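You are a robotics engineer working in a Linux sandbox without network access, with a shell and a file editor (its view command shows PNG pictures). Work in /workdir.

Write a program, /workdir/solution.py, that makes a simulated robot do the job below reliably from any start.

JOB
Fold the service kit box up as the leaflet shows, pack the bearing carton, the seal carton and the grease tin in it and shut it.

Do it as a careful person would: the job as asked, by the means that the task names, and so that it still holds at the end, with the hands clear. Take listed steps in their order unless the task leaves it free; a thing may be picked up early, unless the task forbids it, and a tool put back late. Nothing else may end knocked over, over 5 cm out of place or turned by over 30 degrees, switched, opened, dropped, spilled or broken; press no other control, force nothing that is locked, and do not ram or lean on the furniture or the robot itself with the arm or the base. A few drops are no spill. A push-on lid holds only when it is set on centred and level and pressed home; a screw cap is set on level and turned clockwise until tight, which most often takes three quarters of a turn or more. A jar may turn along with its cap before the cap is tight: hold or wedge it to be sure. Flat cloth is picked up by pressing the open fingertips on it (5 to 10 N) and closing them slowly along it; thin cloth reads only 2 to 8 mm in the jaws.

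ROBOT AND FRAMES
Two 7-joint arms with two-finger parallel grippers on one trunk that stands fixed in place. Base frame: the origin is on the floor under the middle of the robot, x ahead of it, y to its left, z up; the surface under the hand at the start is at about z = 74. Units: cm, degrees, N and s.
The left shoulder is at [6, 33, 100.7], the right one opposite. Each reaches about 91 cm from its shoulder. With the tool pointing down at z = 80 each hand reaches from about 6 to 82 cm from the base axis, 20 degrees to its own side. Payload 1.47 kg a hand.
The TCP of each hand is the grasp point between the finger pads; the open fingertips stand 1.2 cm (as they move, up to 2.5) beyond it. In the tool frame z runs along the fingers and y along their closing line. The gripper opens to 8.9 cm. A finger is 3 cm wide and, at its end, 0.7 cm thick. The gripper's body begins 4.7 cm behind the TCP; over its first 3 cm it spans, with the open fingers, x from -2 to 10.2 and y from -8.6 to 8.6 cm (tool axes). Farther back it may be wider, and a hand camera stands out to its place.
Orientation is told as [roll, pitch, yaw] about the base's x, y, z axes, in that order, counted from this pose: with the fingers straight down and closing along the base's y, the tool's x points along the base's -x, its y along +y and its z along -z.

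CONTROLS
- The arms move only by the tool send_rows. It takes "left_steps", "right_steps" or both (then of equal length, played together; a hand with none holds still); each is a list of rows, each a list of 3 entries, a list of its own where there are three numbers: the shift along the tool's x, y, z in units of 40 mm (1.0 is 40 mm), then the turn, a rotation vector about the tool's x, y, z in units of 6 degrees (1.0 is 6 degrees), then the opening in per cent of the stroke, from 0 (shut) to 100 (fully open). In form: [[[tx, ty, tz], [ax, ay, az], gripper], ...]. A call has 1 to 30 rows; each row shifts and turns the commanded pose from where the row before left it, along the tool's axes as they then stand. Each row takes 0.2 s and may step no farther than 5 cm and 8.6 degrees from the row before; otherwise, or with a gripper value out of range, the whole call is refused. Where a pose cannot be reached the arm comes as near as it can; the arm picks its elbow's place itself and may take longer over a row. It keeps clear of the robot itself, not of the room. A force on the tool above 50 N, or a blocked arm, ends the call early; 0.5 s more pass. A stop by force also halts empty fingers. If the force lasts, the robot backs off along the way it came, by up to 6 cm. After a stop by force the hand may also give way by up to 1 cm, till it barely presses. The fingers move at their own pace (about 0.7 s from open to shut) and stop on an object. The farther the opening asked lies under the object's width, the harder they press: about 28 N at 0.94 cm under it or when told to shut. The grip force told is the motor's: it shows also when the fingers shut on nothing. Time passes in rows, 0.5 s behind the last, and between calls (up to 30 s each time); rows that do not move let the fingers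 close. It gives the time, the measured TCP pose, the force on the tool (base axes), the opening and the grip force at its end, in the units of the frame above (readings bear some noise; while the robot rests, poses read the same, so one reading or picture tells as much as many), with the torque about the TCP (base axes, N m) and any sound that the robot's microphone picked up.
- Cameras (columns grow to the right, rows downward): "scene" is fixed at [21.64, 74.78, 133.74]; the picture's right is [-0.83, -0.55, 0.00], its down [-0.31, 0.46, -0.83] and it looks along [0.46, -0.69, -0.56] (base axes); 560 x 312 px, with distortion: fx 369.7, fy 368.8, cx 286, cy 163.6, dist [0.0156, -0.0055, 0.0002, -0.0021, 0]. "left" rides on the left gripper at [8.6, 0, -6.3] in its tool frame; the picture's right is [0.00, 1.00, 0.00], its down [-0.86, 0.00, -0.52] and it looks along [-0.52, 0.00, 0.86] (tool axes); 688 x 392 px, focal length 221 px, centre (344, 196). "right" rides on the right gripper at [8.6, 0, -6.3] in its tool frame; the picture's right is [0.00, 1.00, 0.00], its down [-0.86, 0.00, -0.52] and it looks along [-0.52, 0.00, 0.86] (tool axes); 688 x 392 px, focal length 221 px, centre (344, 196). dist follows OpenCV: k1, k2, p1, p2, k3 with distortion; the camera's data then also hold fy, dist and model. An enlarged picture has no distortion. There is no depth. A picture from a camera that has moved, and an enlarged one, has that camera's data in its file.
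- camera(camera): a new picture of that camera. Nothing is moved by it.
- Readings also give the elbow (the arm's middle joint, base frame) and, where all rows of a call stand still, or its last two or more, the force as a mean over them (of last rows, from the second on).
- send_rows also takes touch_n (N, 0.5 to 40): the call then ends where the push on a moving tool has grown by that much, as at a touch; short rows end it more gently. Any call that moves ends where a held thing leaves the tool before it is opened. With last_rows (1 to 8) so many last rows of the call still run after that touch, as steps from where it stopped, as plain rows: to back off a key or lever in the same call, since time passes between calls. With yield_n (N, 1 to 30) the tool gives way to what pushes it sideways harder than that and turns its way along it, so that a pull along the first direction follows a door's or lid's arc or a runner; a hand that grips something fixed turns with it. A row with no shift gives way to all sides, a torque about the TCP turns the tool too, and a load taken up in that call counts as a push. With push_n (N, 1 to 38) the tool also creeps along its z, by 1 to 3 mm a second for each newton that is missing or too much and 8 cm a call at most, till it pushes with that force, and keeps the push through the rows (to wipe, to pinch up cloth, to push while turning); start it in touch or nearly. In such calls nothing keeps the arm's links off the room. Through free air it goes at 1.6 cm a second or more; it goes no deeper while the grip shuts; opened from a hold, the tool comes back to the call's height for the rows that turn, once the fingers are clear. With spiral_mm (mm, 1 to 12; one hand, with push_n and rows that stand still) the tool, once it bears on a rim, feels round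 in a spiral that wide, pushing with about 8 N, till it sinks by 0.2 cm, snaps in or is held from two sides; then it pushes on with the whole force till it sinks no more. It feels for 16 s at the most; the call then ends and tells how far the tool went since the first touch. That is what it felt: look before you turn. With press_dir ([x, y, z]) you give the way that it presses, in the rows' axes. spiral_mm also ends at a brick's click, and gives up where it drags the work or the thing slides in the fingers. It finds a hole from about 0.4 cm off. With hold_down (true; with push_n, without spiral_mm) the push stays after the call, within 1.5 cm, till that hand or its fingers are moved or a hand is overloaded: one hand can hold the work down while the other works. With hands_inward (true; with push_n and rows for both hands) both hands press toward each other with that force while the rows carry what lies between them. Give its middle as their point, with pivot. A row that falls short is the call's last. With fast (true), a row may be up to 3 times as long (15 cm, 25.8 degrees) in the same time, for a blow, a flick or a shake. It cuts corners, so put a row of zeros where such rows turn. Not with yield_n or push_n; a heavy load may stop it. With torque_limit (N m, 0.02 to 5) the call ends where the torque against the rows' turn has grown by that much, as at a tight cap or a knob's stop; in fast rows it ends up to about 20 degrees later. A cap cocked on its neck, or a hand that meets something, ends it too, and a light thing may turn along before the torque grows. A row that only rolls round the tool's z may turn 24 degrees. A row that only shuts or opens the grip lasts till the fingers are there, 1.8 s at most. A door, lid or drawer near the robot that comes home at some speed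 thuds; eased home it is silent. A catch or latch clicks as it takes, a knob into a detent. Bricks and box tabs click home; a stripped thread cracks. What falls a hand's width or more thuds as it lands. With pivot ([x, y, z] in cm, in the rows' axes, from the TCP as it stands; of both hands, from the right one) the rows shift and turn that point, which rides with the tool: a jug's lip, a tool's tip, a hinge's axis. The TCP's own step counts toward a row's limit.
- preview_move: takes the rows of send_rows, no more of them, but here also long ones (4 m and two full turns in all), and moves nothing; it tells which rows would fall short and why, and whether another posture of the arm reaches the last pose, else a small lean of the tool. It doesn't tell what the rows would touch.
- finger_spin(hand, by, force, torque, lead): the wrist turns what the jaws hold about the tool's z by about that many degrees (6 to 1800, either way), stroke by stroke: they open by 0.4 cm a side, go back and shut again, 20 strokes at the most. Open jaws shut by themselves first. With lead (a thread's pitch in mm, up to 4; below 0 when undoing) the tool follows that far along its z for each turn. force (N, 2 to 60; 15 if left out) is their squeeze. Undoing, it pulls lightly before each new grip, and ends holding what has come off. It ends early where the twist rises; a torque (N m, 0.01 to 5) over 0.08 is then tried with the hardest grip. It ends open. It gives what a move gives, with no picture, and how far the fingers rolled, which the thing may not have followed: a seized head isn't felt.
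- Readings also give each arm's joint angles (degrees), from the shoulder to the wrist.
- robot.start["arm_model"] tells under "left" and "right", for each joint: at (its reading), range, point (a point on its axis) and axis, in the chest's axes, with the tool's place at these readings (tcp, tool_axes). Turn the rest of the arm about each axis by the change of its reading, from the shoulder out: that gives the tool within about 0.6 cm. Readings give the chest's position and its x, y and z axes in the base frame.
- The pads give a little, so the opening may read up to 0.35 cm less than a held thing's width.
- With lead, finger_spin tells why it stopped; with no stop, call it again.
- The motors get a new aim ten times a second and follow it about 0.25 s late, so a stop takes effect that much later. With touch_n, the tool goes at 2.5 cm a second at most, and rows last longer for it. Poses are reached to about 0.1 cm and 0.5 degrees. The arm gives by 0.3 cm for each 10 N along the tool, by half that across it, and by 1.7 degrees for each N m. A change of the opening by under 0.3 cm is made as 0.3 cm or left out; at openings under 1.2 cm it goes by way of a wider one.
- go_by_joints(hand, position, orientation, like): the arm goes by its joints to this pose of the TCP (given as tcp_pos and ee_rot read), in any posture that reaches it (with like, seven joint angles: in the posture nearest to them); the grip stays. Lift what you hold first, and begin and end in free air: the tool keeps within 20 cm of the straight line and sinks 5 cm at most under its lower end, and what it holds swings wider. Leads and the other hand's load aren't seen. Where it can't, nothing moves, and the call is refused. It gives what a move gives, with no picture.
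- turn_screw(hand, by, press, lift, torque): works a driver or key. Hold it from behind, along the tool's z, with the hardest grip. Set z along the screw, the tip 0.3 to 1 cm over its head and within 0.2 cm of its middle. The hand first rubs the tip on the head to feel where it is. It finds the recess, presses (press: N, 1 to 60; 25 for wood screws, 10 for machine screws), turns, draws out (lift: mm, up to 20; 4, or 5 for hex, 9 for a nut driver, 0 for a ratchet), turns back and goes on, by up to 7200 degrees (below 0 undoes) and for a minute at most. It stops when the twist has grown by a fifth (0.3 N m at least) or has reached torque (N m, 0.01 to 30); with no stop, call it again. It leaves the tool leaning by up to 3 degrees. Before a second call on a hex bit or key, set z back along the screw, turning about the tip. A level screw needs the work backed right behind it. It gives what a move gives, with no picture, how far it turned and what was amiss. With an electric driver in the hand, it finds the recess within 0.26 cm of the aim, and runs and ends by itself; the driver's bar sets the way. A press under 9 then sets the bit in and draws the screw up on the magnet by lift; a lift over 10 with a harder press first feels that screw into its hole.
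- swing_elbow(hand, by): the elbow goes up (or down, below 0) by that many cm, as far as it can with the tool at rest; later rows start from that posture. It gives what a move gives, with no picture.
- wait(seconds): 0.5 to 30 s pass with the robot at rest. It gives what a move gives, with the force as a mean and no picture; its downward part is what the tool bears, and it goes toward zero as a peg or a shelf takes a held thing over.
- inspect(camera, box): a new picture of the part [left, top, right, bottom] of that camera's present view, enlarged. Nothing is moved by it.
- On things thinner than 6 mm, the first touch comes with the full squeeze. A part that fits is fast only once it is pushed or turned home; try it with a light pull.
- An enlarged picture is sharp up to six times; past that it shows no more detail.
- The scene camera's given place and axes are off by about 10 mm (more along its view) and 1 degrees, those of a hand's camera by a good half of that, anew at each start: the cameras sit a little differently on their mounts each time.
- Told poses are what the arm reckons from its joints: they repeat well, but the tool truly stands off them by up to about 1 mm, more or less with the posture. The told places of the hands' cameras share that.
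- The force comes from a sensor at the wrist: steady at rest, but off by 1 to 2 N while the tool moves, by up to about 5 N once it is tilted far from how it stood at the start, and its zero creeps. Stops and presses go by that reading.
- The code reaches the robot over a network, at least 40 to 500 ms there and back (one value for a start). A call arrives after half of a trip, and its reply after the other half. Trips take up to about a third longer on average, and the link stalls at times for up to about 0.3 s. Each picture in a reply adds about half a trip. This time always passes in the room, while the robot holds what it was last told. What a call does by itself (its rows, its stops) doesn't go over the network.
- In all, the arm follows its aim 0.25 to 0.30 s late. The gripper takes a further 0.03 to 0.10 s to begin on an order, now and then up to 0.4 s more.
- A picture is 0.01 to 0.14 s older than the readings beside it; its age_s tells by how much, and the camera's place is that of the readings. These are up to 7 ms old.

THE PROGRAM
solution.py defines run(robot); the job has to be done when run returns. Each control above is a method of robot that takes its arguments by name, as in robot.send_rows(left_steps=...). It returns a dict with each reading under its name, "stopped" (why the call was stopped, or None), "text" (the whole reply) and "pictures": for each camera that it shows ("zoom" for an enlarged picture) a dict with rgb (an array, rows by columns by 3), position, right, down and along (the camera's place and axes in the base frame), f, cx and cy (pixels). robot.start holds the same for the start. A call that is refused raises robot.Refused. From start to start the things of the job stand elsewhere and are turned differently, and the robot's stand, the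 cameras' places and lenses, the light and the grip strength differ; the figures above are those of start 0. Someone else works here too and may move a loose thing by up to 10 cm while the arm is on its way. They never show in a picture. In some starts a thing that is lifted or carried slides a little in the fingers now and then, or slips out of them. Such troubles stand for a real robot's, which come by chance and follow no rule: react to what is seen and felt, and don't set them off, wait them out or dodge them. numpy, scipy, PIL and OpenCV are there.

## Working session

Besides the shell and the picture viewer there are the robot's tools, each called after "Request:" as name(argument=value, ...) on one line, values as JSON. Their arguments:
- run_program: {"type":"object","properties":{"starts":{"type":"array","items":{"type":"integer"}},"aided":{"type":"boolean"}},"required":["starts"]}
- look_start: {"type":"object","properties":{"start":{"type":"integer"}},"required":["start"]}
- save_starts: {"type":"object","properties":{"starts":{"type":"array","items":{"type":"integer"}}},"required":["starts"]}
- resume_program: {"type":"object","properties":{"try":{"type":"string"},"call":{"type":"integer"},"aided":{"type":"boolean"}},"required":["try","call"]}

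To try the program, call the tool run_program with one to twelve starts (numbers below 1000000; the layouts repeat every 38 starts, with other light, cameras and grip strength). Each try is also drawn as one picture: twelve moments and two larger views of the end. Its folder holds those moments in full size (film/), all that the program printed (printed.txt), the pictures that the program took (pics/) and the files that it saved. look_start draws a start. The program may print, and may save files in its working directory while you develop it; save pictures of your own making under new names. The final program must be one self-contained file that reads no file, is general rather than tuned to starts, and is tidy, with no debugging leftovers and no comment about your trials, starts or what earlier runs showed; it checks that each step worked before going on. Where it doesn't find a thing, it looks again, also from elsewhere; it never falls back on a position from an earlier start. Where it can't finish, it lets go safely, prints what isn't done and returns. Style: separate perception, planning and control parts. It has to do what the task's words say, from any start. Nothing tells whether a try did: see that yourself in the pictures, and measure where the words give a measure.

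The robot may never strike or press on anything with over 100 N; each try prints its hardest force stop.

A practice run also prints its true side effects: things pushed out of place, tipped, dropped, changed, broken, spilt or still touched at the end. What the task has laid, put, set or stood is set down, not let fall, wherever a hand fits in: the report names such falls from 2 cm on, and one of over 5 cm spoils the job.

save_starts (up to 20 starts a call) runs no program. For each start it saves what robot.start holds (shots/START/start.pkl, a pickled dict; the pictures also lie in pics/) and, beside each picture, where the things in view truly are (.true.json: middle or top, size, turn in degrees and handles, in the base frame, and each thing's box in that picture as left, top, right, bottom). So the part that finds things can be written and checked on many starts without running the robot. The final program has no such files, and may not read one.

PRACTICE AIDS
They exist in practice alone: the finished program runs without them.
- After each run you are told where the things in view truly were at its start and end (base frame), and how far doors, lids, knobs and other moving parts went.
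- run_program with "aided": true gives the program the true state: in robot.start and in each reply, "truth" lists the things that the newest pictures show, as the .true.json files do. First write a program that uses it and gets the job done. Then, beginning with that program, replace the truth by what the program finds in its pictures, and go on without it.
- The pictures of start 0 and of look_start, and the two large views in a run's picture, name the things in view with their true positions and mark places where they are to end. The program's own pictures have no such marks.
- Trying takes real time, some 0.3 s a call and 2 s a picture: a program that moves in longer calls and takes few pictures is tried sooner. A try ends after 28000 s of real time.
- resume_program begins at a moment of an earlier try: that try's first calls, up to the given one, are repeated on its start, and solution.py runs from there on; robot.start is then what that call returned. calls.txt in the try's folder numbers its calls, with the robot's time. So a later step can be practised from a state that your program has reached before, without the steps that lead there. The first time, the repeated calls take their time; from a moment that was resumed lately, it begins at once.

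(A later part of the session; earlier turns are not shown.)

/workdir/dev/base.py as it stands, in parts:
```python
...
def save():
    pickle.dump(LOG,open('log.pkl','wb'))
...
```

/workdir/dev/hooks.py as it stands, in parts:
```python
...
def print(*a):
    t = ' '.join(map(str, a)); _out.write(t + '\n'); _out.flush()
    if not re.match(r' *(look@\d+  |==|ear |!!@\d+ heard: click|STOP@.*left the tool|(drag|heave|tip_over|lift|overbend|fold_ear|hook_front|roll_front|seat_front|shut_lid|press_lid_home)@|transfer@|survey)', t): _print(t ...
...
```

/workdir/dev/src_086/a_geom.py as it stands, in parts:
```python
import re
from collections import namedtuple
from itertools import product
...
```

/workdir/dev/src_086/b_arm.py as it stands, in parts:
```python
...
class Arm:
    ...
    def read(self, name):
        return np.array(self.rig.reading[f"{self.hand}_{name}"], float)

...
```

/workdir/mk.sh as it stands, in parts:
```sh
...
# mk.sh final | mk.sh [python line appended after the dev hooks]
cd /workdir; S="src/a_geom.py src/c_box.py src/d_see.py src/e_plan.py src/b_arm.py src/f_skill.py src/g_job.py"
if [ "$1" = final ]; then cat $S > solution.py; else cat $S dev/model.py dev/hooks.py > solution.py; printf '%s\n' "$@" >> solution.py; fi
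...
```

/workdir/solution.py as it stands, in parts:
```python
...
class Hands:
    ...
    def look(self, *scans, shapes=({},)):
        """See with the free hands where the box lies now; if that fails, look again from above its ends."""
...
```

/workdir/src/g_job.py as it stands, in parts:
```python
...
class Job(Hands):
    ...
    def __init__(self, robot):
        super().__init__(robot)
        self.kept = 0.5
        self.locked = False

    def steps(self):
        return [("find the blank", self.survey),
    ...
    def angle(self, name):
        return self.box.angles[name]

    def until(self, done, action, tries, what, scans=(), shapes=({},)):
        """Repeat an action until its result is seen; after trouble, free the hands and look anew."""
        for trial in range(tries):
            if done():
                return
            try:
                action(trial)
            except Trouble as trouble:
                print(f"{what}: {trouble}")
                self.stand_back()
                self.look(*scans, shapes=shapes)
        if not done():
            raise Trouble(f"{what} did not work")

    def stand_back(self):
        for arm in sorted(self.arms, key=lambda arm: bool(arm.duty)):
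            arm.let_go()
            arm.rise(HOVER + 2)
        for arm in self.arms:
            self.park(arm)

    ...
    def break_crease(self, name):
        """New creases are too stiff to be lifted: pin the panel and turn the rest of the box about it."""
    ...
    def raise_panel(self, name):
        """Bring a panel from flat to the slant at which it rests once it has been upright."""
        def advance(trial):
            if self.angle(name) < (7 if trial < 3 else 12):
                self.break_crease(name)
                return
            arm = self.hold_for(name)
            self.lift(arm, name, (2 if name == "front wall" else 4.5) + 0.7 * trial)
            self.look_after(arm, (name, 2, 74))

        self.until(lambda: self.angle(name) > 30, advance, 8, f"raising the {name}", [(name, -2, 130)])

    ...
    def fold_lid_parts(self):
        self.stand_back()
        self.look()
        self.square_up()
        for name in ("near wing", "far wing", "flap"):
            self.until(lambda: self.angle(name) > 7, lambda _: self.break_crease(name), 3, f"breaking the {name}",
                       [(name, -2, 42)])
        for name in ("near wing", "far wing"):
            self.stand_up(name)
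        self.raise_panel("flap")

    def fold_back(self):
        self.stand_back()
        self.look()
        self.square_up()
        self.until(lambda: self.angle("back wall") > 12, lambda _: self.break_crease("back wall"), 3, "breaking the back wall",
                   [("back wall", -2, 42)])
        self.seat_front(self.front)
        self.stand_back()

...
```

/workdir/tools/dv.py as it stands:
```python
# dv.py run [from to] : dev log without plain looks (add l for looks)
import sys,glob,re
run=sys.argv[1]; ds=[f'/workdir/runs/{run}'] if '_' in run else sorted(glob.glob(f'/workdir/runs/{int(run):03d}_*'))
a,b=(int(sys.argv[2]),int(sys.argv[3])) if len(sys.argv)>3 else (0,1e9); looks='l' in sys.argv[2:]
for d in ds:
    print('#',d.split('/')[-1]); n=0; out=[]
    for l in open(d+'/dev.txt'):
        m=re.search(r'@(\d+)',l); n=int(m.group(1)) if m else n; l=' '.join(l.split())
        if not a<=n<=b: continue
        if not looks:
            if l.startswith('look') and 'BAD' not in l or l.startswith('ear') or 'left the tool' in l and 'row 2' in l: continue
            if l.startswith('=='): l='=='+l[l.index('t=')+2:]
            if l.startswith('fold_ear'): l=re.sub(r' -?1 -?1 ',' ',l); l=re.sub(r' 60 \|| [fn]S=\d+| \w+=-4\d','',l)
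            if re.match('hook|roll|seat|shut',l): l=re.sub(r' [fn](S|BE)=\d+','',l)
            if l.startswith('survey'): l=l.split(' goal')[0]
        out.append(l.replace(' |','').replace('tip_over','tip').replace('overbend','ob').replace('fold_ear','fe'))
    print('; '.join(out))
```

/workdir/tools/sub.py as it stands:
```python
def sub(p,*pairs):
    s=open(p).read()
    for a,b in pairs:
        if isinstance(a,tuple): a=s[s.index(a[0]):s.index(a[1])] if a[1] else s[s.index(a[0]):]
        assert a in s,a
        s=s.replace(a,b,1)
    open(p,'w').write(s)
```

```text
truly, at the end (base frame, cm): service kit box middle [52.8, -4.3, 74.2], turned 3.0 degrees; bearing carton middle [48.1, -34.4, 74.8], turned 75.0 degrees; service kit box inside top [52.8, -4.2, 74.3], turned 3.0 degrees; seal carton middle [38.1, -36.3, 74.8], turned 12.0 degrees; grease tin middle [66.1, 36.0, 74.9], turned 9.0 degrees; service kit box wall top middle [53.2, -12.2, 78.0], turned to 89.2 degrees (shut 90.0, open 0.0); service kit box lid flap middle [51.4, 24.4, 74.2], turned to 0.0 degrees (shut 90.0, open 0.0); service kit box front wall middle [53.2, -12.5, 76.1], turned to 89.2 degrees (shut 90.0, open 0.0); service kit box inner wall middle [53.2, -11.8, 76.1], turned to 89.7 degrees (shut 90.0, open 0.0); service kit box lid middle [51.8, 15.3, 74.1], turned to 0.0 degrees (shut 90.0, open 0.0); service kit box right lid wing middle [61.9, 16.0, 74.5], turned to 14.3 degrees (shut 90.0, open 0.0); service kit box left lid wing middle [41.8, 15.0, 74.5], turned to 13.4 degrees (shut 90.0, open 0.0); service kit box left side middle [43.7, -4.8, 76.1], turned to 90.2 degrees (shut 90.0, open 0.0); service kit box right side middle [61.9, -3.9, 76.1], turned to 90.2 degrees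 (shut 90.0, open 0.0); service kit box back wall middle [52.3, 5.7, 74.2], turned to -0.0 degrees (shut 90.0, open 0.0); service kit box right back ear middle [59.4, 4.1, 76.0], turned to 82.4 degrees (shut 90.0, open 0.0)
truly, parts that move: service kit box lid turns from 90 (shut) to 0 (open) degrees: 0 at the start, -0.1 to 1 on the way, 0 at the end; service kit box left front ear turns from 90 (shut) to 0 (open) degrees: 0 at the start, -78.9 to 159.1 on the way, 89.5 at the end; service kit box left lid wing turns from 90 (shut) to 0 (open) degrees: 0 at the start, -0.1 to 32.3 on the way, 13.4 at the end; service kit box back wall turns from 90 (shut) to 0 (open) degrees: -0 at the start, -1.1 to 12.6 on the way, -0 at the end; service kit box lid flap turns from 90 (shut) to 0 (open) degrees: 0 at the start, 0 to 0 on the way, 0 at the end; service kit box inner wall turns from 90 (shut) to 0 (open) degrees: 0 at the start, -1.3 to 108.8 on the way, 89.7 at the end; service kit box left back ear turns from 90 (shut) to 0 (open) degrees: 0 at the start, -78.9 to 156.3 on the way, 80.3 at the end; service kit box right lid wing turns from 90 (shut) to 0 (open) degrees: 0 at the start, -0.1 to 33.6 on the way, 14.3 at the end
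Stopped: breaking the far wing did not work. Not done: fold the wings and the flap; fold the back wall; pack the cartons and the tin; shut the lid.

start 124: the program ran to its end; ended at 1401 s after 682 calls; force stops 0; side effects: none; picture: runs/088_start124/film.png
truly, at the start (base frame, cm): service kit box middle [54.4, 8.7, 74.1], turned 150.0 degrees; bearing carton middle [69.3, -23.8, 74.8], turned 27.0 degrees; service kit box inside top [54.4, 8.6, 74.3], turned 150.0 degrees; seal carton middle [53.9, -29.3, 74.8], turned 19.0 degrees; grease tin middle [58.4, 38.6, 74.9], turned -97.0 degrees; service kit box right front ear middle [50.0, 23.1, 74.1], turned to 0.0 degrees (shut 90.0, open 0.0); service kit box right side middle [44.9, 14.3, 74.1], turned to 0.0 degrees (shut 90.0, open 0.0); service kit box front wall middle [59.5, 17.5, 74.1], turned to -0.0 degrees (shut 90.0, open 0.0); service kit box wall top middle [60.6, 19.4, 74.1], turned to 0.0 degrees (shut 90.0, open 0.0); service kit box inner wall middle [61.7, 21.3, 74.1], turned to 0.0 degrees (shut 90.0, open 0.0); service kit box right back ear middle [39.9, 5.6, 74.1], turned to 0.0 degrees (shut 90.0, open 0.0); service kit box lid flap middle [40.1, -16.2, 74.1], turned to 0.0 degrees (shut 90.0, open 0.0); service kit box lid middle [44.7, -8.3, 74.1], turned to 0.0 degrees (shut 90.0, open 0.0); service kit box left lid wing middle [53.3, -13.5, 74.1], turned to 0.0 degrees (shut 90.0, open 0.0); service kit box back wall middle [49.4, 0.0, 74.1], turned to -0.0 degrees (shut 90.0, open 0.0); service kit box left front ear middle [69.1, 12.1, 74.1], turned to 0.0 degrees (shut 90.0, open 0.0)
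truly, at the end (base frame, cm): service kit box inside top [51.3, 5.5, 74.3], turned 179.0 degrees; service kit box wall top middle [51.4, 13.5, 78.0], turned to 90.6 degrees (shut 90.0, open 0.0); service kit box front wall middle [51.4, 13.8, 76.1], turned to 89.2 degrees (shut 90.0, open 0.0); service kit box inner wall middle [51.4, 13.1, 76.1], turned to 88.4 degrees (shut 90.0, open 0.0); service kit box lid middle [51.3, 5.0, 77.6], turned to 94.6 degrees (shut 90.0, open 0.0); service kit box right side middle [42.2, 5.8, 76.1], turned to 89.5 degrees (shut 90.0, open 0.0); service kit box left side middle [60.5, 5.5, 76.1], turned to 89.4 degrees (shut 90.0, open 0.0); service kit box back wall middle [51.2, -2.6, 76.1], turned to 87.8 degrees (shut 90.0, open 0.0); leaflet middle [81.4, 9.8, 87.3], turned -99.0 degrees
truly, parts that move: service kit box right front ear turns from 90 (shut) to 0 (open) degrees: 0 at the start, -78.9 to 155.2 on the way, 89.5 at the end; service kit box right side turns from 90 (shut) to 0 (open) degrees: 0 at the start, 0 to 160.6 on the way, 89.5 at the end; service kit box front wall turns from 90 (shut) to 0 (open) degrees: -0 at the start, -0 to 90.7 on the way, 89.2 at the end; service kit box wall top turns from 90 (shut) to 0 (open) degrees: 0 at the start, 0 to 98.5 on the way, 90.6 at the end; service kit box inner wall turns from 90 (shut) to 0 (open) degrees: 0 at the start, 0 to 108.2 on the way, 88.4 at the end; service kit box right back ear turns from 90 (shut) to 0 (open) degrees: 0 at the start, -78.9 to 157.5 on the way, 89.3 at the end; service kit box lid flap turns from 90 (shut) to 0 (open) degrees: 0 at the start, -0.1 to 107.6 on the way, 85 at the end; service kit box lid turns from 90 (shut) to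 0 (open) degrees: 0 at the start, -1.4 to 94.6 on the way, 94.6 at the end
The box is folded, packed and shut.

start 125: the program ran to its end; ended at 1209 s after 665 calls; force stops 0; side effects: none; picture: runs/088_start125/film.png
truly, at the start (base frame, cm): service kit box middle [58.2, -14.4, 74.1], turned 15.0 degrees; bearing carton middle [77.1, -42.3, 74.8], turned 68.0 degrees; service kit box inside top [58.2, -14.2, 74.3], turned 15.0 degrees; seal carton middle [52.8, -41.4, 74.8], turned 41.0 degrees; grease tin middle [58.1, 26.1, 74.9], turned 114.0 degrees; service kit box left front ear middle [50.1, -27.0, 74.1], turned to 0.0 degrees (shut 90.0, open 0.0); service kit box left lid wing middle [43.4, 2.3, 74.1], turned to 0.0 degrees (shut 90.0, open 0.0); service kit box left side middle [47.5, -17.2, 74.1], turned to 0.0 degrees (shut 90.0, open 0.0); service kit box inner wall middle [61.9, -28.4, 74.1], turned to 0.0 degrees (shut 90.0, open 0.0); service kit box left back ear middle [45.0, -7.5, 74.1], turned to 0.0 degrees (shut 90.0, open 0.0); service kit box wall top middle [61.4, -26.3, 74.1], turned to 0.0 degrees (shut 90.0, open 0.0); service kit box lid middle [53.3, 4.6, 74.1], turned to 0.0 degrees (shut 90.0, open 0.0); service kit box front wall middle [60.8, -24.1, 74.1], turned to -0.0 degrees (shut 90.0, open 0.0); service kit box lid flap middle [51.0, 13.4, 74.1], turned to 0.0 degrees (shut 90.0, open 0.0); service kit box back wall middle [55.7, -4.6, 74.1], turned to -0.0 degrees (shut 90.0, open 0.0); service kit box right lid wing middle [63.0, 7.4, 74.1], turned to 0.0 degrees (shut 90.0, open 0.0)
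truly, at the end (base frame, cm): service kit box inside top [53.5, -5.7, 74.3], turned -2.0 degrees; service kit box wall top middle [53.2, -13.8, 77.9], turned to 92.3 degrees (shut 90.0, open 0.0); service kit box front wall middle [53.2, -14.1, 76.1], turned to 89.2 degrees (shut 90.0, open 0.0); service kit box inner wall middle [53.2, -13.4, 76.1], turned to 86.6 degrees (shut 90.0, open 0.0); service kit box lid middle [53.5, -5.4, 77.6], turned to 93.2 degrees (shut 90.0, open 0.0); service kit box right side middle [62.6, -6.2, 76.1], turned to 89.3 degrees (shut 90.0, open 0.0); service kit box left lid wing middle [45.0, -5.3, 76.2], turned to 99.7 degrees (shut 90.0, open 0.0); service kit box left side middle [44.3, -5.6, 76.1], turned to 89.3 degrees (shut 90.0, open 0.0); service kit box back wall middle [53.7, 2.3, 76.1], turned to 89.3 degrees (shut 90.0, open 0.0); leaflet middle [86.4, -8.8, 87.3], turned -97.0 degrees
truly, parts that move: service kit box left front ear turns from 90 (shut) to 0 (open) degrees: 0 at the start, -78.9 to 157.3 on the way, 89.5 at the end; service kit box left lid wing turns from 90 (shut) to 0 (open) degrees: 0 at the start, 0 to 172 on the way, 99.7 at the end; service kit box left side turns from 90 (shut) to 0 (open) degrees: 0 at the start, 0 to 160.7 on the way, 89.3 at the end; service kit box inner wall turns from 90 (shut) to 0 (open) degrees: 0 at the start, -1.5 to 108.7 on the way, 86.6 at the end; service kit box left back ear turns from 90 (shut) to 0 (open) degrees: 0 at the start, -78.9 to 157.2 on the way, 89.4 at the end; service kit box wall top turns from 90 (shut) to 0 (open) degrees: 0 at the start, 0 to 98.3 on the way, 92.3 at the end; service kit box lid turns from 90 (shut) to 0 (open) degrees: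 0 at the start, -1 to 93.2 on the way, 93.2 at the end; service kit box front wall turns from 90 (shut) to 0 (open) degrees: -0 at the start, -0 to 90.7 on the way, 89.2 at the end
The box is folded, packed and shut.
```

```bash
cd /workdir && cp solution.py dev/sol_088.py; ls runs/088_start123/pics/*.png | xargs -n1 basename | sort -n | tr '\n' ' ' | cut -c1-330; echo; ls runs/088_start123/pics/*.png | xargs -n1 basename | sort -n | tail -16 | tr '\n' ' '; cat runs/088_start123/pics/$(ls runs/088_start123/pics | grep json | sort -n | tail -1); python - <<'EOF'
from PIL import Image
import glob,os,numpy as np
fs=sorted(glob.glob('/workdir/runs/088_start123/pics/*t.png'),key=lambda f:int(os.path.basename(f).split('_')[0]))[-2:]
Image.fromarray(np.hstack([np.array(Image.open(f).convert('RGB')) for f in fs])).save('/workdir/v/m.png')
EOF
```

```text
000_left.png 000_right.png 000_scene.png 004_left.png 005_right.png 009_left.png 010_right.png 016_left.png 017_right.png 020_right.png 030_right.png 035_left.png 036_right.png 039_left.png 049_left.png 053_left.png 054_right.png 060_left.png 061_right.png 071_left.png 072_right.png 084_left.png 085_right.png 095_left.png 096_ri

435_right.png 438_left.png 439_right.png 444_right.png 460_left.png 461_right.png 464_left.png 465_right.png 470_right.png 486_left.png 487_right.png 490_left.png 491_right.png 496_right.png 512_left.png 513_right.png {"position": [52.78, -33.08, 100.37], "right": [-1.0, -0.0028, -0.0007], "down": [-0.0028, 0.857, 0.5153], "along": [-0.0008, 0.5153, -0.857], "f": 220.9, "cx": 344.0, "cy": 196.0, "age_s": 0.03}
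```

View /workdir/v/m.png

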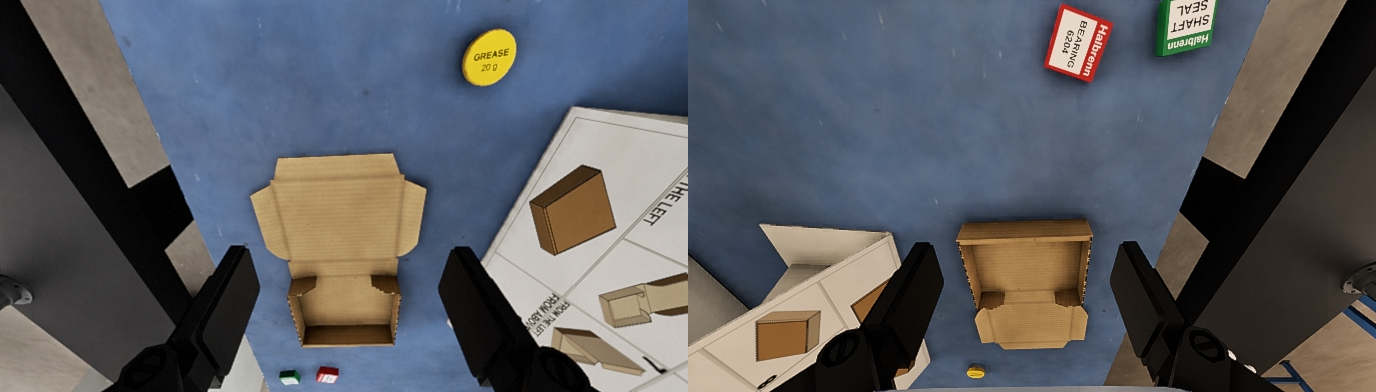

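```bash
cd /workdir && cat > tools/brk.py <<'EOF'
import glob,re,sys,collections
st=collections.defaultdict(list)
for d in sorted(sum((glob.glob(f'/workdir/runs/{r}_*') for r in ('064','065','067','071','075','087')),[])):
    try: L=open(d+'/dev.txt').read().split('\n')
    except: continue
    for i,l in enumerate(L):
        m=re.match(r'(tip_over|heave)@\d+ (\w+)?',l)
        if not m: continue
        ab=m.group(2) if m.group(1)=='tip_over' else 'fS'
        for l2 in L[i+1:i+5]:
            m2=re.search(r'look@\d+  .* '+ab+r'=(-?\d+)/(-?\d+)',l2)
            if m2: st[ab].append((int(m2.group(1)),int(m2.group(2)))); break
for ab,v in st.items():
    print(ab,len(v),'true:',sorted(collections.Counter(t for e,t in v).items()))
    print('    err:',sorted(collections.Counter(e-t for e,t in v).items()))
    print('    false low',[(e,t) for e,t in v if e<=7<t],'false high',[(e,t) for e,t in v if t<=7<e])
EOF
python tools/brk.py
```

```text
fS 65 true: [(14, 61), (15, 4)]
    err: [(-3, 1), (-2, 1), (-1, 7), (0, 16), (1, 14), (2, 10), (3, 4), (4, 7), (5, 1), (6, 4)]
    false low [] false high []
nS 65 true: [(7, 1), (15, 61), (16, 3)]
    err: [(-11, 1), (-5, 1), (-3, 1), (-2, 6), (-1, 7), (0, 18), (1, 19), (2, 9), (3, 2), (5, 1)]
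    false low [(4, 15)] false high [(8, 7)]
FW 66 true: [(0, 2), (15, 1), (20, 9), (21, 44), (22, 9), (23, 1)]
    err: [(-1, 7), (0, 20), (1, 32), (2, 7)]
    false low [] false high []
nW 65 true: [(0, 1), (9, 1), (13, 42), (14, 20), (15, 1)]
    err: [(-7, 2), (-6, 3), (-5, 4), (-4, 7), (-3, 7), (-2, 8), (-1, 14), (0, 7), (1, 5), (2, 3), (3, 1), (4, 1), (5, 2), (6, 1)]
    false low [(6, 13), (7, 14), (5, 9), (7, 13)] false high []
fW 64 true: [(10, 1), (13, 50), (14, 13)]
    err: [(-9, 1), (-7, 1), (-6, 1), (-4, 5), (-3, 4), (-2, 14), (-1, 8), (0, 15), (1, 7), (2, 4), (3, 1), (5, 1), (6, 2)]
    false low [(6, 13), (5, 14), (7, 13)] false high []
FL 66 true: [(0, 3), (4, 1), (7, 1), (11, 1), (12, 1), (13, 2), (14, 7), (16, 6), (17, 9), (18, 22), (19, 8), (20, 4), (21, 1)]
    err: [(-8, 1), (-7, 1), (-6, 2), (-5, 1), (-4, 1), (-3, 5), (-2, 3), (-1, 10), (0, 11), (1, 18), (2, 8), (3, 3), (4, 1), (5, 1)]
    false low [] false high [(9, 7)]
BW 61 true: [(7, 1), (18, 15), (19, 29), (20, 15), (21, 1)]
    err: [(-2, 1), (-1, 6), (0, 41), (1, 13)]
    false low [] false high []
```

```bash
cd /workdir && python - <<'EOF'
exec(open('tools/sub.py').read())
sub('src/a_geom.py',("from collections import namedtuple","from collections import Counter, namedtuple"))
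sub('src/g_job.py',
("""        self.kept = 0.5
        self.locked = False
""","""        self.kept = 0.5
        self.breaks = Counter()
        self.locked = False
"""),
("""        self.stand_back()
        self.look((name, -2, 42))

""","""        self.breaks[name] += 1
        self.stand_back()
        self.look((name, -2, 42))

    def loose(self, name):
        \"\"\"Whether a panel is worth lifting. A broken crease is hard to see, so two goes at it count as well.\"\"\"
        return self.angle(name) > 7 or self.breaks[name] > 1

"""),
("""            if self.angle(name) < (7 if trial < 3 else 12):
""","""            if not self.loose(name) or (trial in (2, 4, 6) and self.angle(name) < 12):
"""),
("""        self.until(lambda: self.angle(name) > 30, advance, 8,""","""        self.until(lambda: self.angle(name) > 30, advance, 9,"""),
("""            self.until(lambda: self.angle(name) > 7, lambda _: self.break_crease(name), 3, f"breaking the {name}",
                       [(name, -2, 42)])
""","""            self.until(lambda: self.loose(name), lambda _: self.break_crease(name), 4, f"breaking the {name}", [(name, -2, 42)])
"""),
("""lambda _: self.break_crease("back wall"), 3,""","""lambda _: self.break_crease("back wall"), 4,"""))
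EOF
./mk.sh final && diff solution.py dev/sol_088.py; cat mk.sh
```

```text
2c2
< from collections import Counter, namedtuple
---
> from collections import namedtuple
1633d1632
<         self.breaks = Counter()
1727d1725
<         self.breaks[name] += 1
1731,1734d1728
<     def loose(self, name):
<         """Whether a panel is worth lifting. A broken crease is hard to see, so two goes at it count as well."""
<         return self.angle(name) > 7 or self.breaks[name] > 1
< 
1750c1744
<             if not self.loose(name) or (trial in (2, 4, 6) and self.angle(name) < 12):
---
>             if self.angle(name) < (7 if trial < 3 else 12):
1757c1751
<         self.until(lambda: self.angle(name) > 30, advance, 9, f"raising the {name}", [(name, -2, 130)])
---
>         self.until(lambda: self.angle(name) > 30, advance, 8, f"raising the {name}", [(name, -2, 130)])
1854c1848,1849
<             self.until(lambda: self.loose(name), lambda _: self.break_crease(name), 4, f"breaking the {name}", [(name, -2, 42)])
---
>             self.until(lambda: self.angle(name) > 7, lambda _: self.break_crease(name), 3, f"breaking the {name}",
>                        [(name, -2, 42)])
1863c1858
<         self.until(lambda: self.angle("back wall") > 12, lambda _: self.break_crease("back wall"), 4, "breaking the back wall",
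---
>         self.until(lambda: self.angle("back wall") > 12, lambda _: self.break_crease("back wall"), 3, "breaking the back wall",
#!/bin/sh
# mk.sh final | mk.sh [python line appended after the dev hooks]
cd /workdir; S="src/a_geom.py src/c_box.py src/d_see.py src/e_plan.py src/b_arm.py src/f_skill.py src/g_job.py"
if [ "$1" = final ]; then cat $S > solution.py; else cat $S dev/model.py dev/hooks.py > solution.py; printf '%s\n' "$@" >> solution.py; fi
python3 -m py_compile solution.py
```

```bash
cd /workdir && grep -n "== fold the wings" runs/087_start109/dev.txt; ls runs/087_start109 | grep look | sed 's/look//; s/.pkl//' | awk '$1>300 && $1<345' | tr '\n' ' '; cat tools/res.py
```

```text
46:== fold the wings and the flap @306 t=667.9
0306 0314 0318 0323 0339 0343 # res.py run look FIRST LAST [more lines]: build solution.py to resume at that look
import sys,glob,pickle,subprocess
run,n=sys.argv[1],int(sys.argv[2])
d=f'/workdir/runs/{run}' if '_' in run else glob.glob(f'/workdir/runs/{int(run):03d}_*')[0]
st=pickle.load(open(f'{d}/look{n:04d}.pkl','rb'))[10]
subprocess.run(['/workdir/mk.sh',f"RESUME='{pickle.dumps(st).hex()}'; N0={n}; FIRST={sys.argv[3]}; LAST={sys.argv[4]}",*sys.argv[5:]],check=True); print(d.split('/')[-1],n)
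```

```bash
cd /workdir && python tools/res.py 087_start109 306 4 5 "SETUP=lambda j: j.breaks.update({'far wing':2,'flap':2})"
```

```text
087_start109 306
```

Request:
resume_program(try="087_start109", call=306, aided=true)

```text
start 109: the program ran to its end; ended at 1052 s after 173 calls; force stops 0; side effects: kit box lid is still touched; picture: runs/089_start109/film.png
truly, at the start (base frame, cm): service kit box middle [53.3, -4.4, 74.1], turned -7.0 degrees; bearing carton middle [48.9, -34.0, 74.8], turned 114.0 degrees; service kit box inside top [53.3, -4.3, 74.3], turned -7.0 degrees; seal carton middle [58.8, -47.4, 74.8], turned 176.0 degrees; grease tin middle [73.7, 26.6, 74.9], turned 94.0 degrees; service kit box left back ear middle [43.5, 6.8, 74.1], turned to 0.0 degrees (shut 90.0, open 0.0); service kit box left lid wing middle [45.5, 16.5, 74.1], turned to 0.0 degrees (shut 90.0, open 0.0); service kit box back wall middle [54.4, 5.6, 74.1], turned to -0.0 degrees (shut 90.0, open 0.0); service kit box left side middle [42.3, -3.1, 74.1], turned to 0.0 degrees (shut 90.0, open 0.0); service kit box lid middle [55.6, 15.0, 74.1], turned to 0.0 degrees (shut 90.0, open 0.0); service kit box lid flap middle [56.6, 24.1, 74.1], turned to 0.0 degrees (shut 90.0, open 0.0); service kit box right back ear middle [65.4, 4.2, 74.1], turned to 0.0 degrees (shut 90.0, open 0.0); service kit box right lid wing middle [65.6, 14.1, 74.1], turned to 0.0 degrees (shut 90.0, open 0.0); service kit box left front ear middle [41.1, -13.2, 74.1], turned to 0.0 degrees (shut 90.0, open 0.0); service kit box right side middle [64.2, -5.7, 74.1], turned to 0.0 degrees (shut 90.0, open 0.0); service kit box front wall middle [52.1, -14.4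, 74.1], turned to -0.0 degrees (shut 90.0, open 0.0)
truly, at the end (base frame, cm): service kit box middle [52.9, -5.7, 74.2], turned -1.0 degrees; bearing carton middle [48.9, -34.0, 74.8], turned 114.0 degrees; service kit box inside top [52.9, -5.5, 74.3], turned -1.0 degrees; seal carton middle [58.8, -47.4, 74.8], turned 176.0 degrees; grease tin middle [73.7, 26.6, 74.9], turned 94.0 degrees; service kit box lid middle [53.4, 13.9, 74.1], turned to 0.1 degrees (shut 90.0, open 0.0); service kit box back wall middle [53.2, 4.4, 74.1], turned to -0.1 degrees (shut 90.0, open 0.0); service kit box right lid wing middle [61.8, 14.0, 75.5], turned to 100.5 degrees (shut 90.0, open 0.0); service kit box left lid wing middle [45.0, 14.4, 75.5], turned to 101.8 degrees (shut 90.0, open 0.0); service kit box right back ear middle [60.1, 2.2, 76.0], turned to 83.1 degrees (shut 90.0, open 0.0); service kit box left back ear middle [46.1, 2.6, 76.0], turned to 82.2 degrees (shut 90.0, open 0.0); service kit box lid flap middle [53.6, 22.6, 75.2], turned to 47.3 degrees (shut 90.0, open 0.0); service kit box right side middle [62.1, -5.9, 76.1], turned to 90.2 degrees (shut 90.0, open 0.0); service kit box left side middle [43.8, -5.5, 76.1], turned to 90.3 degrees (shut 90.0, open 0.0); service kit box inner wall middle [52.8, -13.1, 76.1], turned to 88.2 degrees (shut 90.0, open 0.0); service kit box wall top middle [52.8, -13.5, 78.0], turned to 90.7 degrees (shut 90.0, open 0.0)
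truly, parts that move: service kit box left back ear turns from 90 (shut) to 0 (open) degrees: 0 at the start, -78.9 to 158.1 on the way, 82.2 at the end; service kit box left lid wing turns from 90 (shut) to 0 (open) degrees: 0 at the start, -0.1 to 172 on the way, 101.8 at the end; service kit box back wall turns from 90 (shut) to 0 (open) degrees: -0 at the start, -1.3 to 12.8 on the way, -0.1 at the end; service kit box left side turns from 90 (shut) to 0 (open) degrees: 0 at the start, 0 to 160.8 on the way, 90.3 at the end; service kit box lid turns from 90 (shut) to 0 (open) degrees: 0 at the start, 0 to 2.7 on the way, 0.1 at the end; service kit box lid flap turns from 90 (shut) to 0 (open) degrees: 0 at the start, -0.1 to 94.6 on the way, 47.3 at the end; service kit box right back ear turns from 90 (shut) to 0 (open) degrees: 0 at the start, -78.9 to 158 on the way, 83.1 at the end; service kit box right lid wing turns from 90 (shut) to 0 (open) degrees: 0 at the start, -0.1 to 172 on the way, 100.5 at the end
The box is folded, packed and shut.
end fS=90 nS=90 fFE=90 nFE=90 fBE=83 nBE=82 FW=89 WT=91 IW=88 fW=100 nW=102 FL=47 cpu 5
```

```bash
cd /workdir && d=$(ls -d runs/089_* | tail -1); python tools/dv.py $(basename $d) 0 9999 l | fold -w 220
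```

```text
# 089_start109
== fold the wings and the flap @306 t=668.4; look@318 (309, 36) [ 0.02 0.2 -0. ]; look@323 (207, 8) [ 0.01 0.18 -0.04]; tip@331 nW 37 1 nW=14; look@339 (401, 11) [-0.04 0.1 0.03] nW=12/14; lift@352 nW 4 nW=42; look@354 (
94, 3) [0.03 0.02 0.18] nW=40/42; ob@361 nW 150 14 3 nW=102; look@363 (131, 6) [-0.01 -0.02 -0.08] nW=100/102; lift@367 fW 4 fW=1; look@369 (127, 3) [ 0.05 -0.03 0.01] fW=2/1; lift@373 fW 5 fW=1; look@375 (130, 3) [ 0.01
 -0.03 -0.02] fW=1/1; tip@394 fW 37 1 fW=14; look@402 (424, 22) [-0.02 0.15 0.05] fW=13/14; lift@415 fW 7 fW=42; look@417 (124, 4) [ 0.02 -0.05 0. ] fW=42/42; ob@423 fW 150 14 3 fW=101; look@425 (131, 3) [-0. -0.07 0.05]
 fW=100/101; lift@429 FL 4 FL=0; look@431 (134, 19) [0. 0.2 0.01] FW=85/89 FL=-2/0; lift@435 FL 5 FL=0; look@437 (137, 17) [-0.02 0.2 -0.02] FW=84/89 FL=-0/0; look@443 (397, 16) [-0.03 0.21 0.05] FW=84/89; look@448 (189,
 11) [-0.02 0.16 0.07]; tip@456 FL 35 FL=12; look@464 (418, 16) [-0.03 0.1 0. ] FL=12/12; lift@477 FL 7 FL=47; look@479 (133, 17) [-0.01 0.21 -0.02] FW=85/89 FL=48/47; The box is folded, packed and shut.; end fS=90 nS=90
 fFE=90 nFE=90 fBE=83 nBE=82 FW=89 WT=91 IW=88 fW=100 nW=102 FL=47 cpu 5
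```

```bash
cd /workdir && ./mk.sh final && cp solution.py dev/sol_090.py && rm -rf dev/src_090 && cp -r src dev/src_090
```

```text
(no output)
```

Request:
run_program(starts=[123,126,127,128,129,130,131,132,133,134,135,136])

```text
start 123: the program ran to its end; ended at 1205 s after 684 calls; force stops 0; side effects: none; picture: runs/090_start123/film.png
truly, at the start (base frame, cm): service kit box middle [50.3, -4.5, 74.1], turned 12.0 degrees; bearing carton middle [48.1, -34.4, 74.8], turned 75.0 degrees; service kit box inside top [50.2, -4.3, 74.3], turned 12.0 degrees; seal carton middle [45.6, -26.7, 74.8], turned 13.0 degrees; grease tin middle [69.2, 13.4, 74.9], turned 9.0 degrees; service kit box lid middle [46.2, 14.7, 74.1], turned to 0.0 degrees (shut 90.0, open 0.0); service kit box left front ear middle [41.6, -16.7, 74.1], turned to 0.0 degrees (shut 90.0, open 0.0); service kit box left lid wing middle [36.3, 12.9, 74.1], turned to 0.0 degrees (shut 90.0, open 0.0); service kit box back wall middle [48.2, 5.4, 74.1], turned to -0.0 degrees (shut 90.0, open 0.0); service kit box lid flap middle [44.3, 23.6, 74.1], turned to 0.0 degrees (shut 90.0, open 0.0); service kit box inner wall middle [53.3, -18.7, 74.1], turned to 0.0 degrees (shut 90.0, open 0.0); service kit box left back ear middle [37.4, 3.0, 74.1], turned to 0.0 degrees (shut 90.0, open 0.0); service kit box right lid wing middle [56.1, 17.1, 74.1], turned to 0.0 degrees (shut 90.0, open 0.0); service kit box wall top middle [52.8, -16.5, 74.1], turned to 0.0 degrees (shut 90.0, open 0.0); service kit box front wall middle [52.3, -14.3, 74.1], turned to -0.0 degrees (shut 90.0, open 0.0); service kit box right back ear middle [59.0, 7.6, 74.1], turned to 0.0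 degrees (shut 90.0, open 0.0)
truly, at the end (base frame, cm): service kit box inside top [52.8, -5.1, 74.3], turned 4.0 degrees; service kit box wall top middle [53.3, -13.1, 77.9], turned to 92.6 degrees (shut 90.0, open 0.0); service kit box front wall middle [53.3, -13.4, 76.1], turned to 89.3 degrees (shut 90.0, open 0.0); service kit box inner wall middle [53.3, -12.8, 76.1], turned to 87.9 degrees (shut 90.0, open 0.0); service kit box lid middle [52.7, -4.7, 77.6], turned to 93.0 degrees (shut 90.0, open 0.0); service kit box left side middle [43.6, -5.9, 76.1], turned to 89.2 degrees (shut 90.0, open 0.0); service kit box right side middle [61.9, -4.6, 76.1], turned to 89.2 degrees (shut 90.0, open 0.0); service kit box back wall middle [52.2, 2.9, 76.1], turned to 89.4 degrees (shut 90.0, open 0.0); leaflet middle [85.0, 9.9, 87.3], turned -95.0 degrees
truly, parts that move: service kit box lid turns from 90 (shut) to 0 (open) degrees: 0 at the start, -1.2 to 93 on the way, 93 at the end; service kit box left front ear turns from 90 (shut) to 0 (open) degrees: 0 at the start, -78.9 to 158.4 on the way, 89.5 at the end; service kit box left lid wing turns from 90 (shut) to 0 (open) degrees: 0 at the start, -0.1 to 172 on the way, 100.7 at the end; service kit box back wall turns from 90 (shut) to 0 (open) degrees: -0 at the start, -1.7 to 90.7 on the way, 89.4 at the end; service kit box lid flap turns from 90 (shut) to 0 (open) degrees: 0 at the start, -0.1 to 101.1 on the way, 85 at the end; service kit box inner wall turns from 90 (shut) to 0 (open) degrees: 0 at the start, -1.5 to 100.7 on the way, 87.9 at the end; service kit box left back ear turns from 90 (shut) to 0 (open) degrees: 0 at the start, -78.9 to 155.6 on the way, 89.4 at the end; service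 kit box right lid wing turns from 90 (shut) to 0 (open) degrees: 0 at the start, -0.1 to 172 on the way, 99.7 at the end
The box is folded, packed and shut.

start 126: the program ran to its end; ended at 1076 s after 611 calls; force stops 1, the hardest at 50 N; side effects: none; picture: runs/090_start126/film.png
truly, at the start (base frame, cm): service kit box middle [57.6, -11.1, 74.1], turned 1.0 degrees; bearing carton middle [56.0, -36.1, 74.8], turned -64.0 degrees; service kit box inside top [57.6, -10.9, 74.3], turned 1.0 degrees; seal carton middle [41.7, -34.8, 74.8], turned 13.0 degrees; grease tin middle [67.3, 34.2, 74.9], turned -62.0 degrees; service kit box left lid wing middle [47.1, 8.6, 74.1], turned to 0.0 degrees (shut 90.0, open 0.0); service kit box inner wall middle [57.9, -25.6, 74.1], turned to 0.0 degrees (shut 90.0, open 0.0); service kit box wall top middle [57.9, -23.4, 74.1], turned to 0.0 degrees (shut 90.0, open 0.0); service kit box left back ear middle [46.4, -1.3, 74.1], turned to 0.0 degrees (shut 90.0, open 0.0); service kit box lid middle [57.3, 8.5, 74.1], turned to 0.0 degrees (shut 90.0, open 0.0); service kit box front wall middle [57.8, -21.2, 74.1], turned to -0.0 degrees (shut 90.0, open 0.0); service kit box left front ear middle [46.8, -21.5, 74.1], turned to 0.0 degrees (shut 90.0, open 0.0); service kit box lid flap middle [57.1, 17.6, 74.1], turned to 0.0 degrees (shut 90.0, open 0.0); service kit box back wall middle [57.4, -1.0, 74.1], turned to -0.0 degrees (shut 90.0, open 0.0); service kit box right front ear middle [68.9, -21.1, 74.1], turned to 0.0 degrees (shut 90.0, open 0.0); service kit box left side middle [46.6, -11.3, 74.1], turned to 0.0 degrees (shut 90.0, open 0.0)
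truly, at the end (base frame, cm): service kit box middle [54.3, -5.9, 74.1], turned -1.0 degrees; service kit box inside top [54.3, -5.7, 74.3], turned -1.0 degrees; service kit box wall top middle [54.2, -13.7, 77.9], turned to 91.8 degrees (shut 90.0, open 0.0); service kit box front wall middle [54.2, -14.0, 76.1], turned to 89.2 degrees (shut 90.0, open 0.0); service kit box inner wall middle [54.2, -13.3, 76.1], turned to 87.2 degrees (shut 90.0, open 0.0); service kit box lid middle [54.4, -5.3, 77.6], turned to 94.0 degrees (shut 90.0, open 0.0); service kit box right side middle [63.5, -6.0, 76.1], turned to 89.3 degrees (shut 90.0, open 0.0); service kit box left side middle [45.2, -5.7, 76.1], turned to 89.5 degrees (shut 90.0, open 0.0); service kit box back wall middle [54.5, 2.4, 76.1], turned to 88.5 degrees (shut 90.0, open 0.0); leaflet middle [90.7, -10.3, 87.3], turned -106.0 degrees
truly, parts that move: service kit box left lid wing turns from 90 (shut) to 0 (open) degrees: 0 at the start, 0 to 172 on the way, 100.7 at the end; service kit box inner wall turns from 90 (shut) to 0 (open) degrees: 0 at the start, -1.5 to 99.3 on the way, 87.2 at the end; service kit box wall top turns from 90 (shut) to 0 (open) degrees: 0 at the start, 0 to 98.2 on the way, 91.8 at the end; service kit box left back ear turns from 90 (shut) to 0 (open) degrees: 0 at the start, -78.9 to 158.5 on the way, 89.4 at the end; service kit box lid turns from 90 (shut) to 0 (open) degrees: 0 at the start, -1.1 to 94 on the way, 94 at the end; service kit box front wall turns from 90 (shut) to 0 (open) degrees: -0 at the start, -0 to 90.7 on the way, 89.2 at the end; service kit box left front ear turns from 90 (shut) to 0 (open) degrees: 0 at the start, -78.9 to 159.3 on the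 way, 89.5 at the end; service kit box lid flap turns from 90 (shut) to 0 (open) degrees: 0 at the start, -0.1 to 103 on the way, 85.7 at the end
The box is folded, packed and shut.

start 127: the program ran to its end; ended at 1021 s after 609 calls; force stops 1, the hardest at 50 N; side effects: none; picture: runs/090_start127/film.png
truly, at the start (base frame, cm): service kit box middle [52.0, 4.1, 74.1], turned -160.0 degrees; bearing carton middle [74.5, -26.9, 74.8], turned -159.0 degrees; service kit box inside top [52.1, 3.9, 74.3], turned -160.0 degrees; seal carton middle [54.2, -39.5, 74.8], turned 130.0 degrees; grease tin middle [67.9, 38.0, 74.9], turned -82.0 degrees; service kit box lid flap middle [62.1, -22.9, 74.1], turned to 0.0 degrees (shut 90.0, open 0.0); service kit box right lid wing middle [49.5, -18.1, 74.1], turned to 0.0 degrees (shut 90.0, open 0.0); service kit box inner wall middle [47.0, 17.7, 74.1], turned to 0.0 degrees (shut 90.0, open 0.0); service kit box wall top middle [47.7, 15.6, 74.1], turned to 0.0 degrees (shut 90.0, open 0.0); service kit box lid middle [58.9, -14.3, 74.1], turned to 0.0 degrees (shut 90.0, open 0.0); service kit box front wall middle [48.5, 13.5, 74.1], turned to -0.0 degrees (shut 90.0, open 0.0); service kit box left front ear middle [58.8, 17.4, 74.1], turned to 0.0 degrees (shut 90.0, open 0.0); service kit box right front ear middle [38.1, 9.7, 74.1], turned to 0.0 degrees (shut 90.0, open 0.0); service kit box left lid wing middle [68.5, -11.1, 74.1], turned to 0.0 degrees (shut 90.0, open 0.0); service kit box right back ear middle [45.2, -9.2, 74.1], turned to 0.0 degrees (shut 90.0, open 0.0); service kit box back wall middle [55.5, -5.4, 74.1], turned to -0.0 degrees (shut 90.0, open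 0.0)
truly, at the end (base frame, cm): service kit box middle [51.4, 4.7, 74.2], turned -175.0 degrees; bearing carton middle [74.5, -26.9, 74.8], turned -159.0 degrees; service kit box inside top [51.4, 4.5, 74.3], turned -175.0 degrees; seal carton middle [54.2, -39.5, 74.8], turned 130.0 degrees; grease tin middle [67.9, 38.0, 74.9], turned -82.0 degrees; service kit box inner wall middle [50.6, 14.1, 78.9], turned to 85.5 degrees (shut 90.0, open 0.0); service kit box wall top middle [50.5, 15.3, 77.4], turned to 1.5 degrees (shut 90.0, open 0.0); service kit box lid flap middle [53.7, -24.0, 74.2], turned to 0.0 degrees (shut 90.0, open 0.0); service kit box front wall middle [50.6, 14.0, 75.7], turned to 52.1 degrees (shut 90.0, open 0.0); service kit box left front ear middle [57.5, 13.1, 76.0], turned to 87.1 degrees (shut 90.0, open 0.0); service kit box right front ear middle [44.0, 12.0, 76.0], turned to 87.1 degrees (shut 90.0, open 0.0); service kit box lid middle [52.9, -14.9, 74.1], turned to 0.0 degrees (shut 90.0, open 0.0); service kit box right lid wing middle [42.9, -16.0, 74.2], turned to 1.3 degrees (shut 90.0, open 0.0); service kit box left lid wing middle [63.0, -14.3, 74.2], turned to 1.2 degrees (shut 90.0, open 0.0); service kit box left side middle [60.5, 5.4, 76.1], turned to 90.4 degrees (shut 90.0, open 0.0); service kit box right side middle [42.3, 3.9, 76.1], turned to 90.4 degrees (shut 90.0, open 0.0)
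truly, parts that move: service kit box lid flap turns from 90 (shut) to 0 (open) degrees: 0 at the start, 0 to 0 on the way, 0 at the end; service kit box right lid wing turns from 90 (shut) to 0 (open) degrees: 0 at the start, 0 to 3 on the way, 1.3 at the end; service kit box inner wall turns from 90 (shut) to 0 (open) degrees: 0 at the start, -0.7 to 142.9 on the way, 85.5 at the end; service kit box wall top turns from 90 (shut) to 0 (open) degrees: 0 at the start, -2.3 to 7 on the way, 1.5 at the end; service kit box lid turns from 90 (shut) to 0 (open) degrees: 0 at the start, -0.2 to 1 on the way, 0 at the end; service kit box front wall turns from 90 (shut) to 0 (open) degrees: -0 at the start, -0 to 90.7 on the way, 52.1 at the end; service kit box left front ear turns from 90 (shut) to 0 (open) degrees: 0 at the start, -78.9 to 158.1 on the way, 87.1 at the end; service kit box right front ear turns from 90 (shut) to 0 (open) degrees: 0 at the start, -78.9 to 159.1 on the way, 87.1 at the end
locking the front wall: it is not locked yet
locking the front wall: it is not locked yet
locking the front wall: it is not locked yet
locking the front wall: it is not locked yet
locking the front wall: it is not locked yet
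locking the front wall: it is not locked yet
locking the front wall: it is not locked yet
locking the front wall: it is not locked yet
Stopped: locking the front wall did not work. Not done: roll the front wall over and lock it; fold the wings and the flap; fold the back wall; pack the cartons and the tin; shut the lid.

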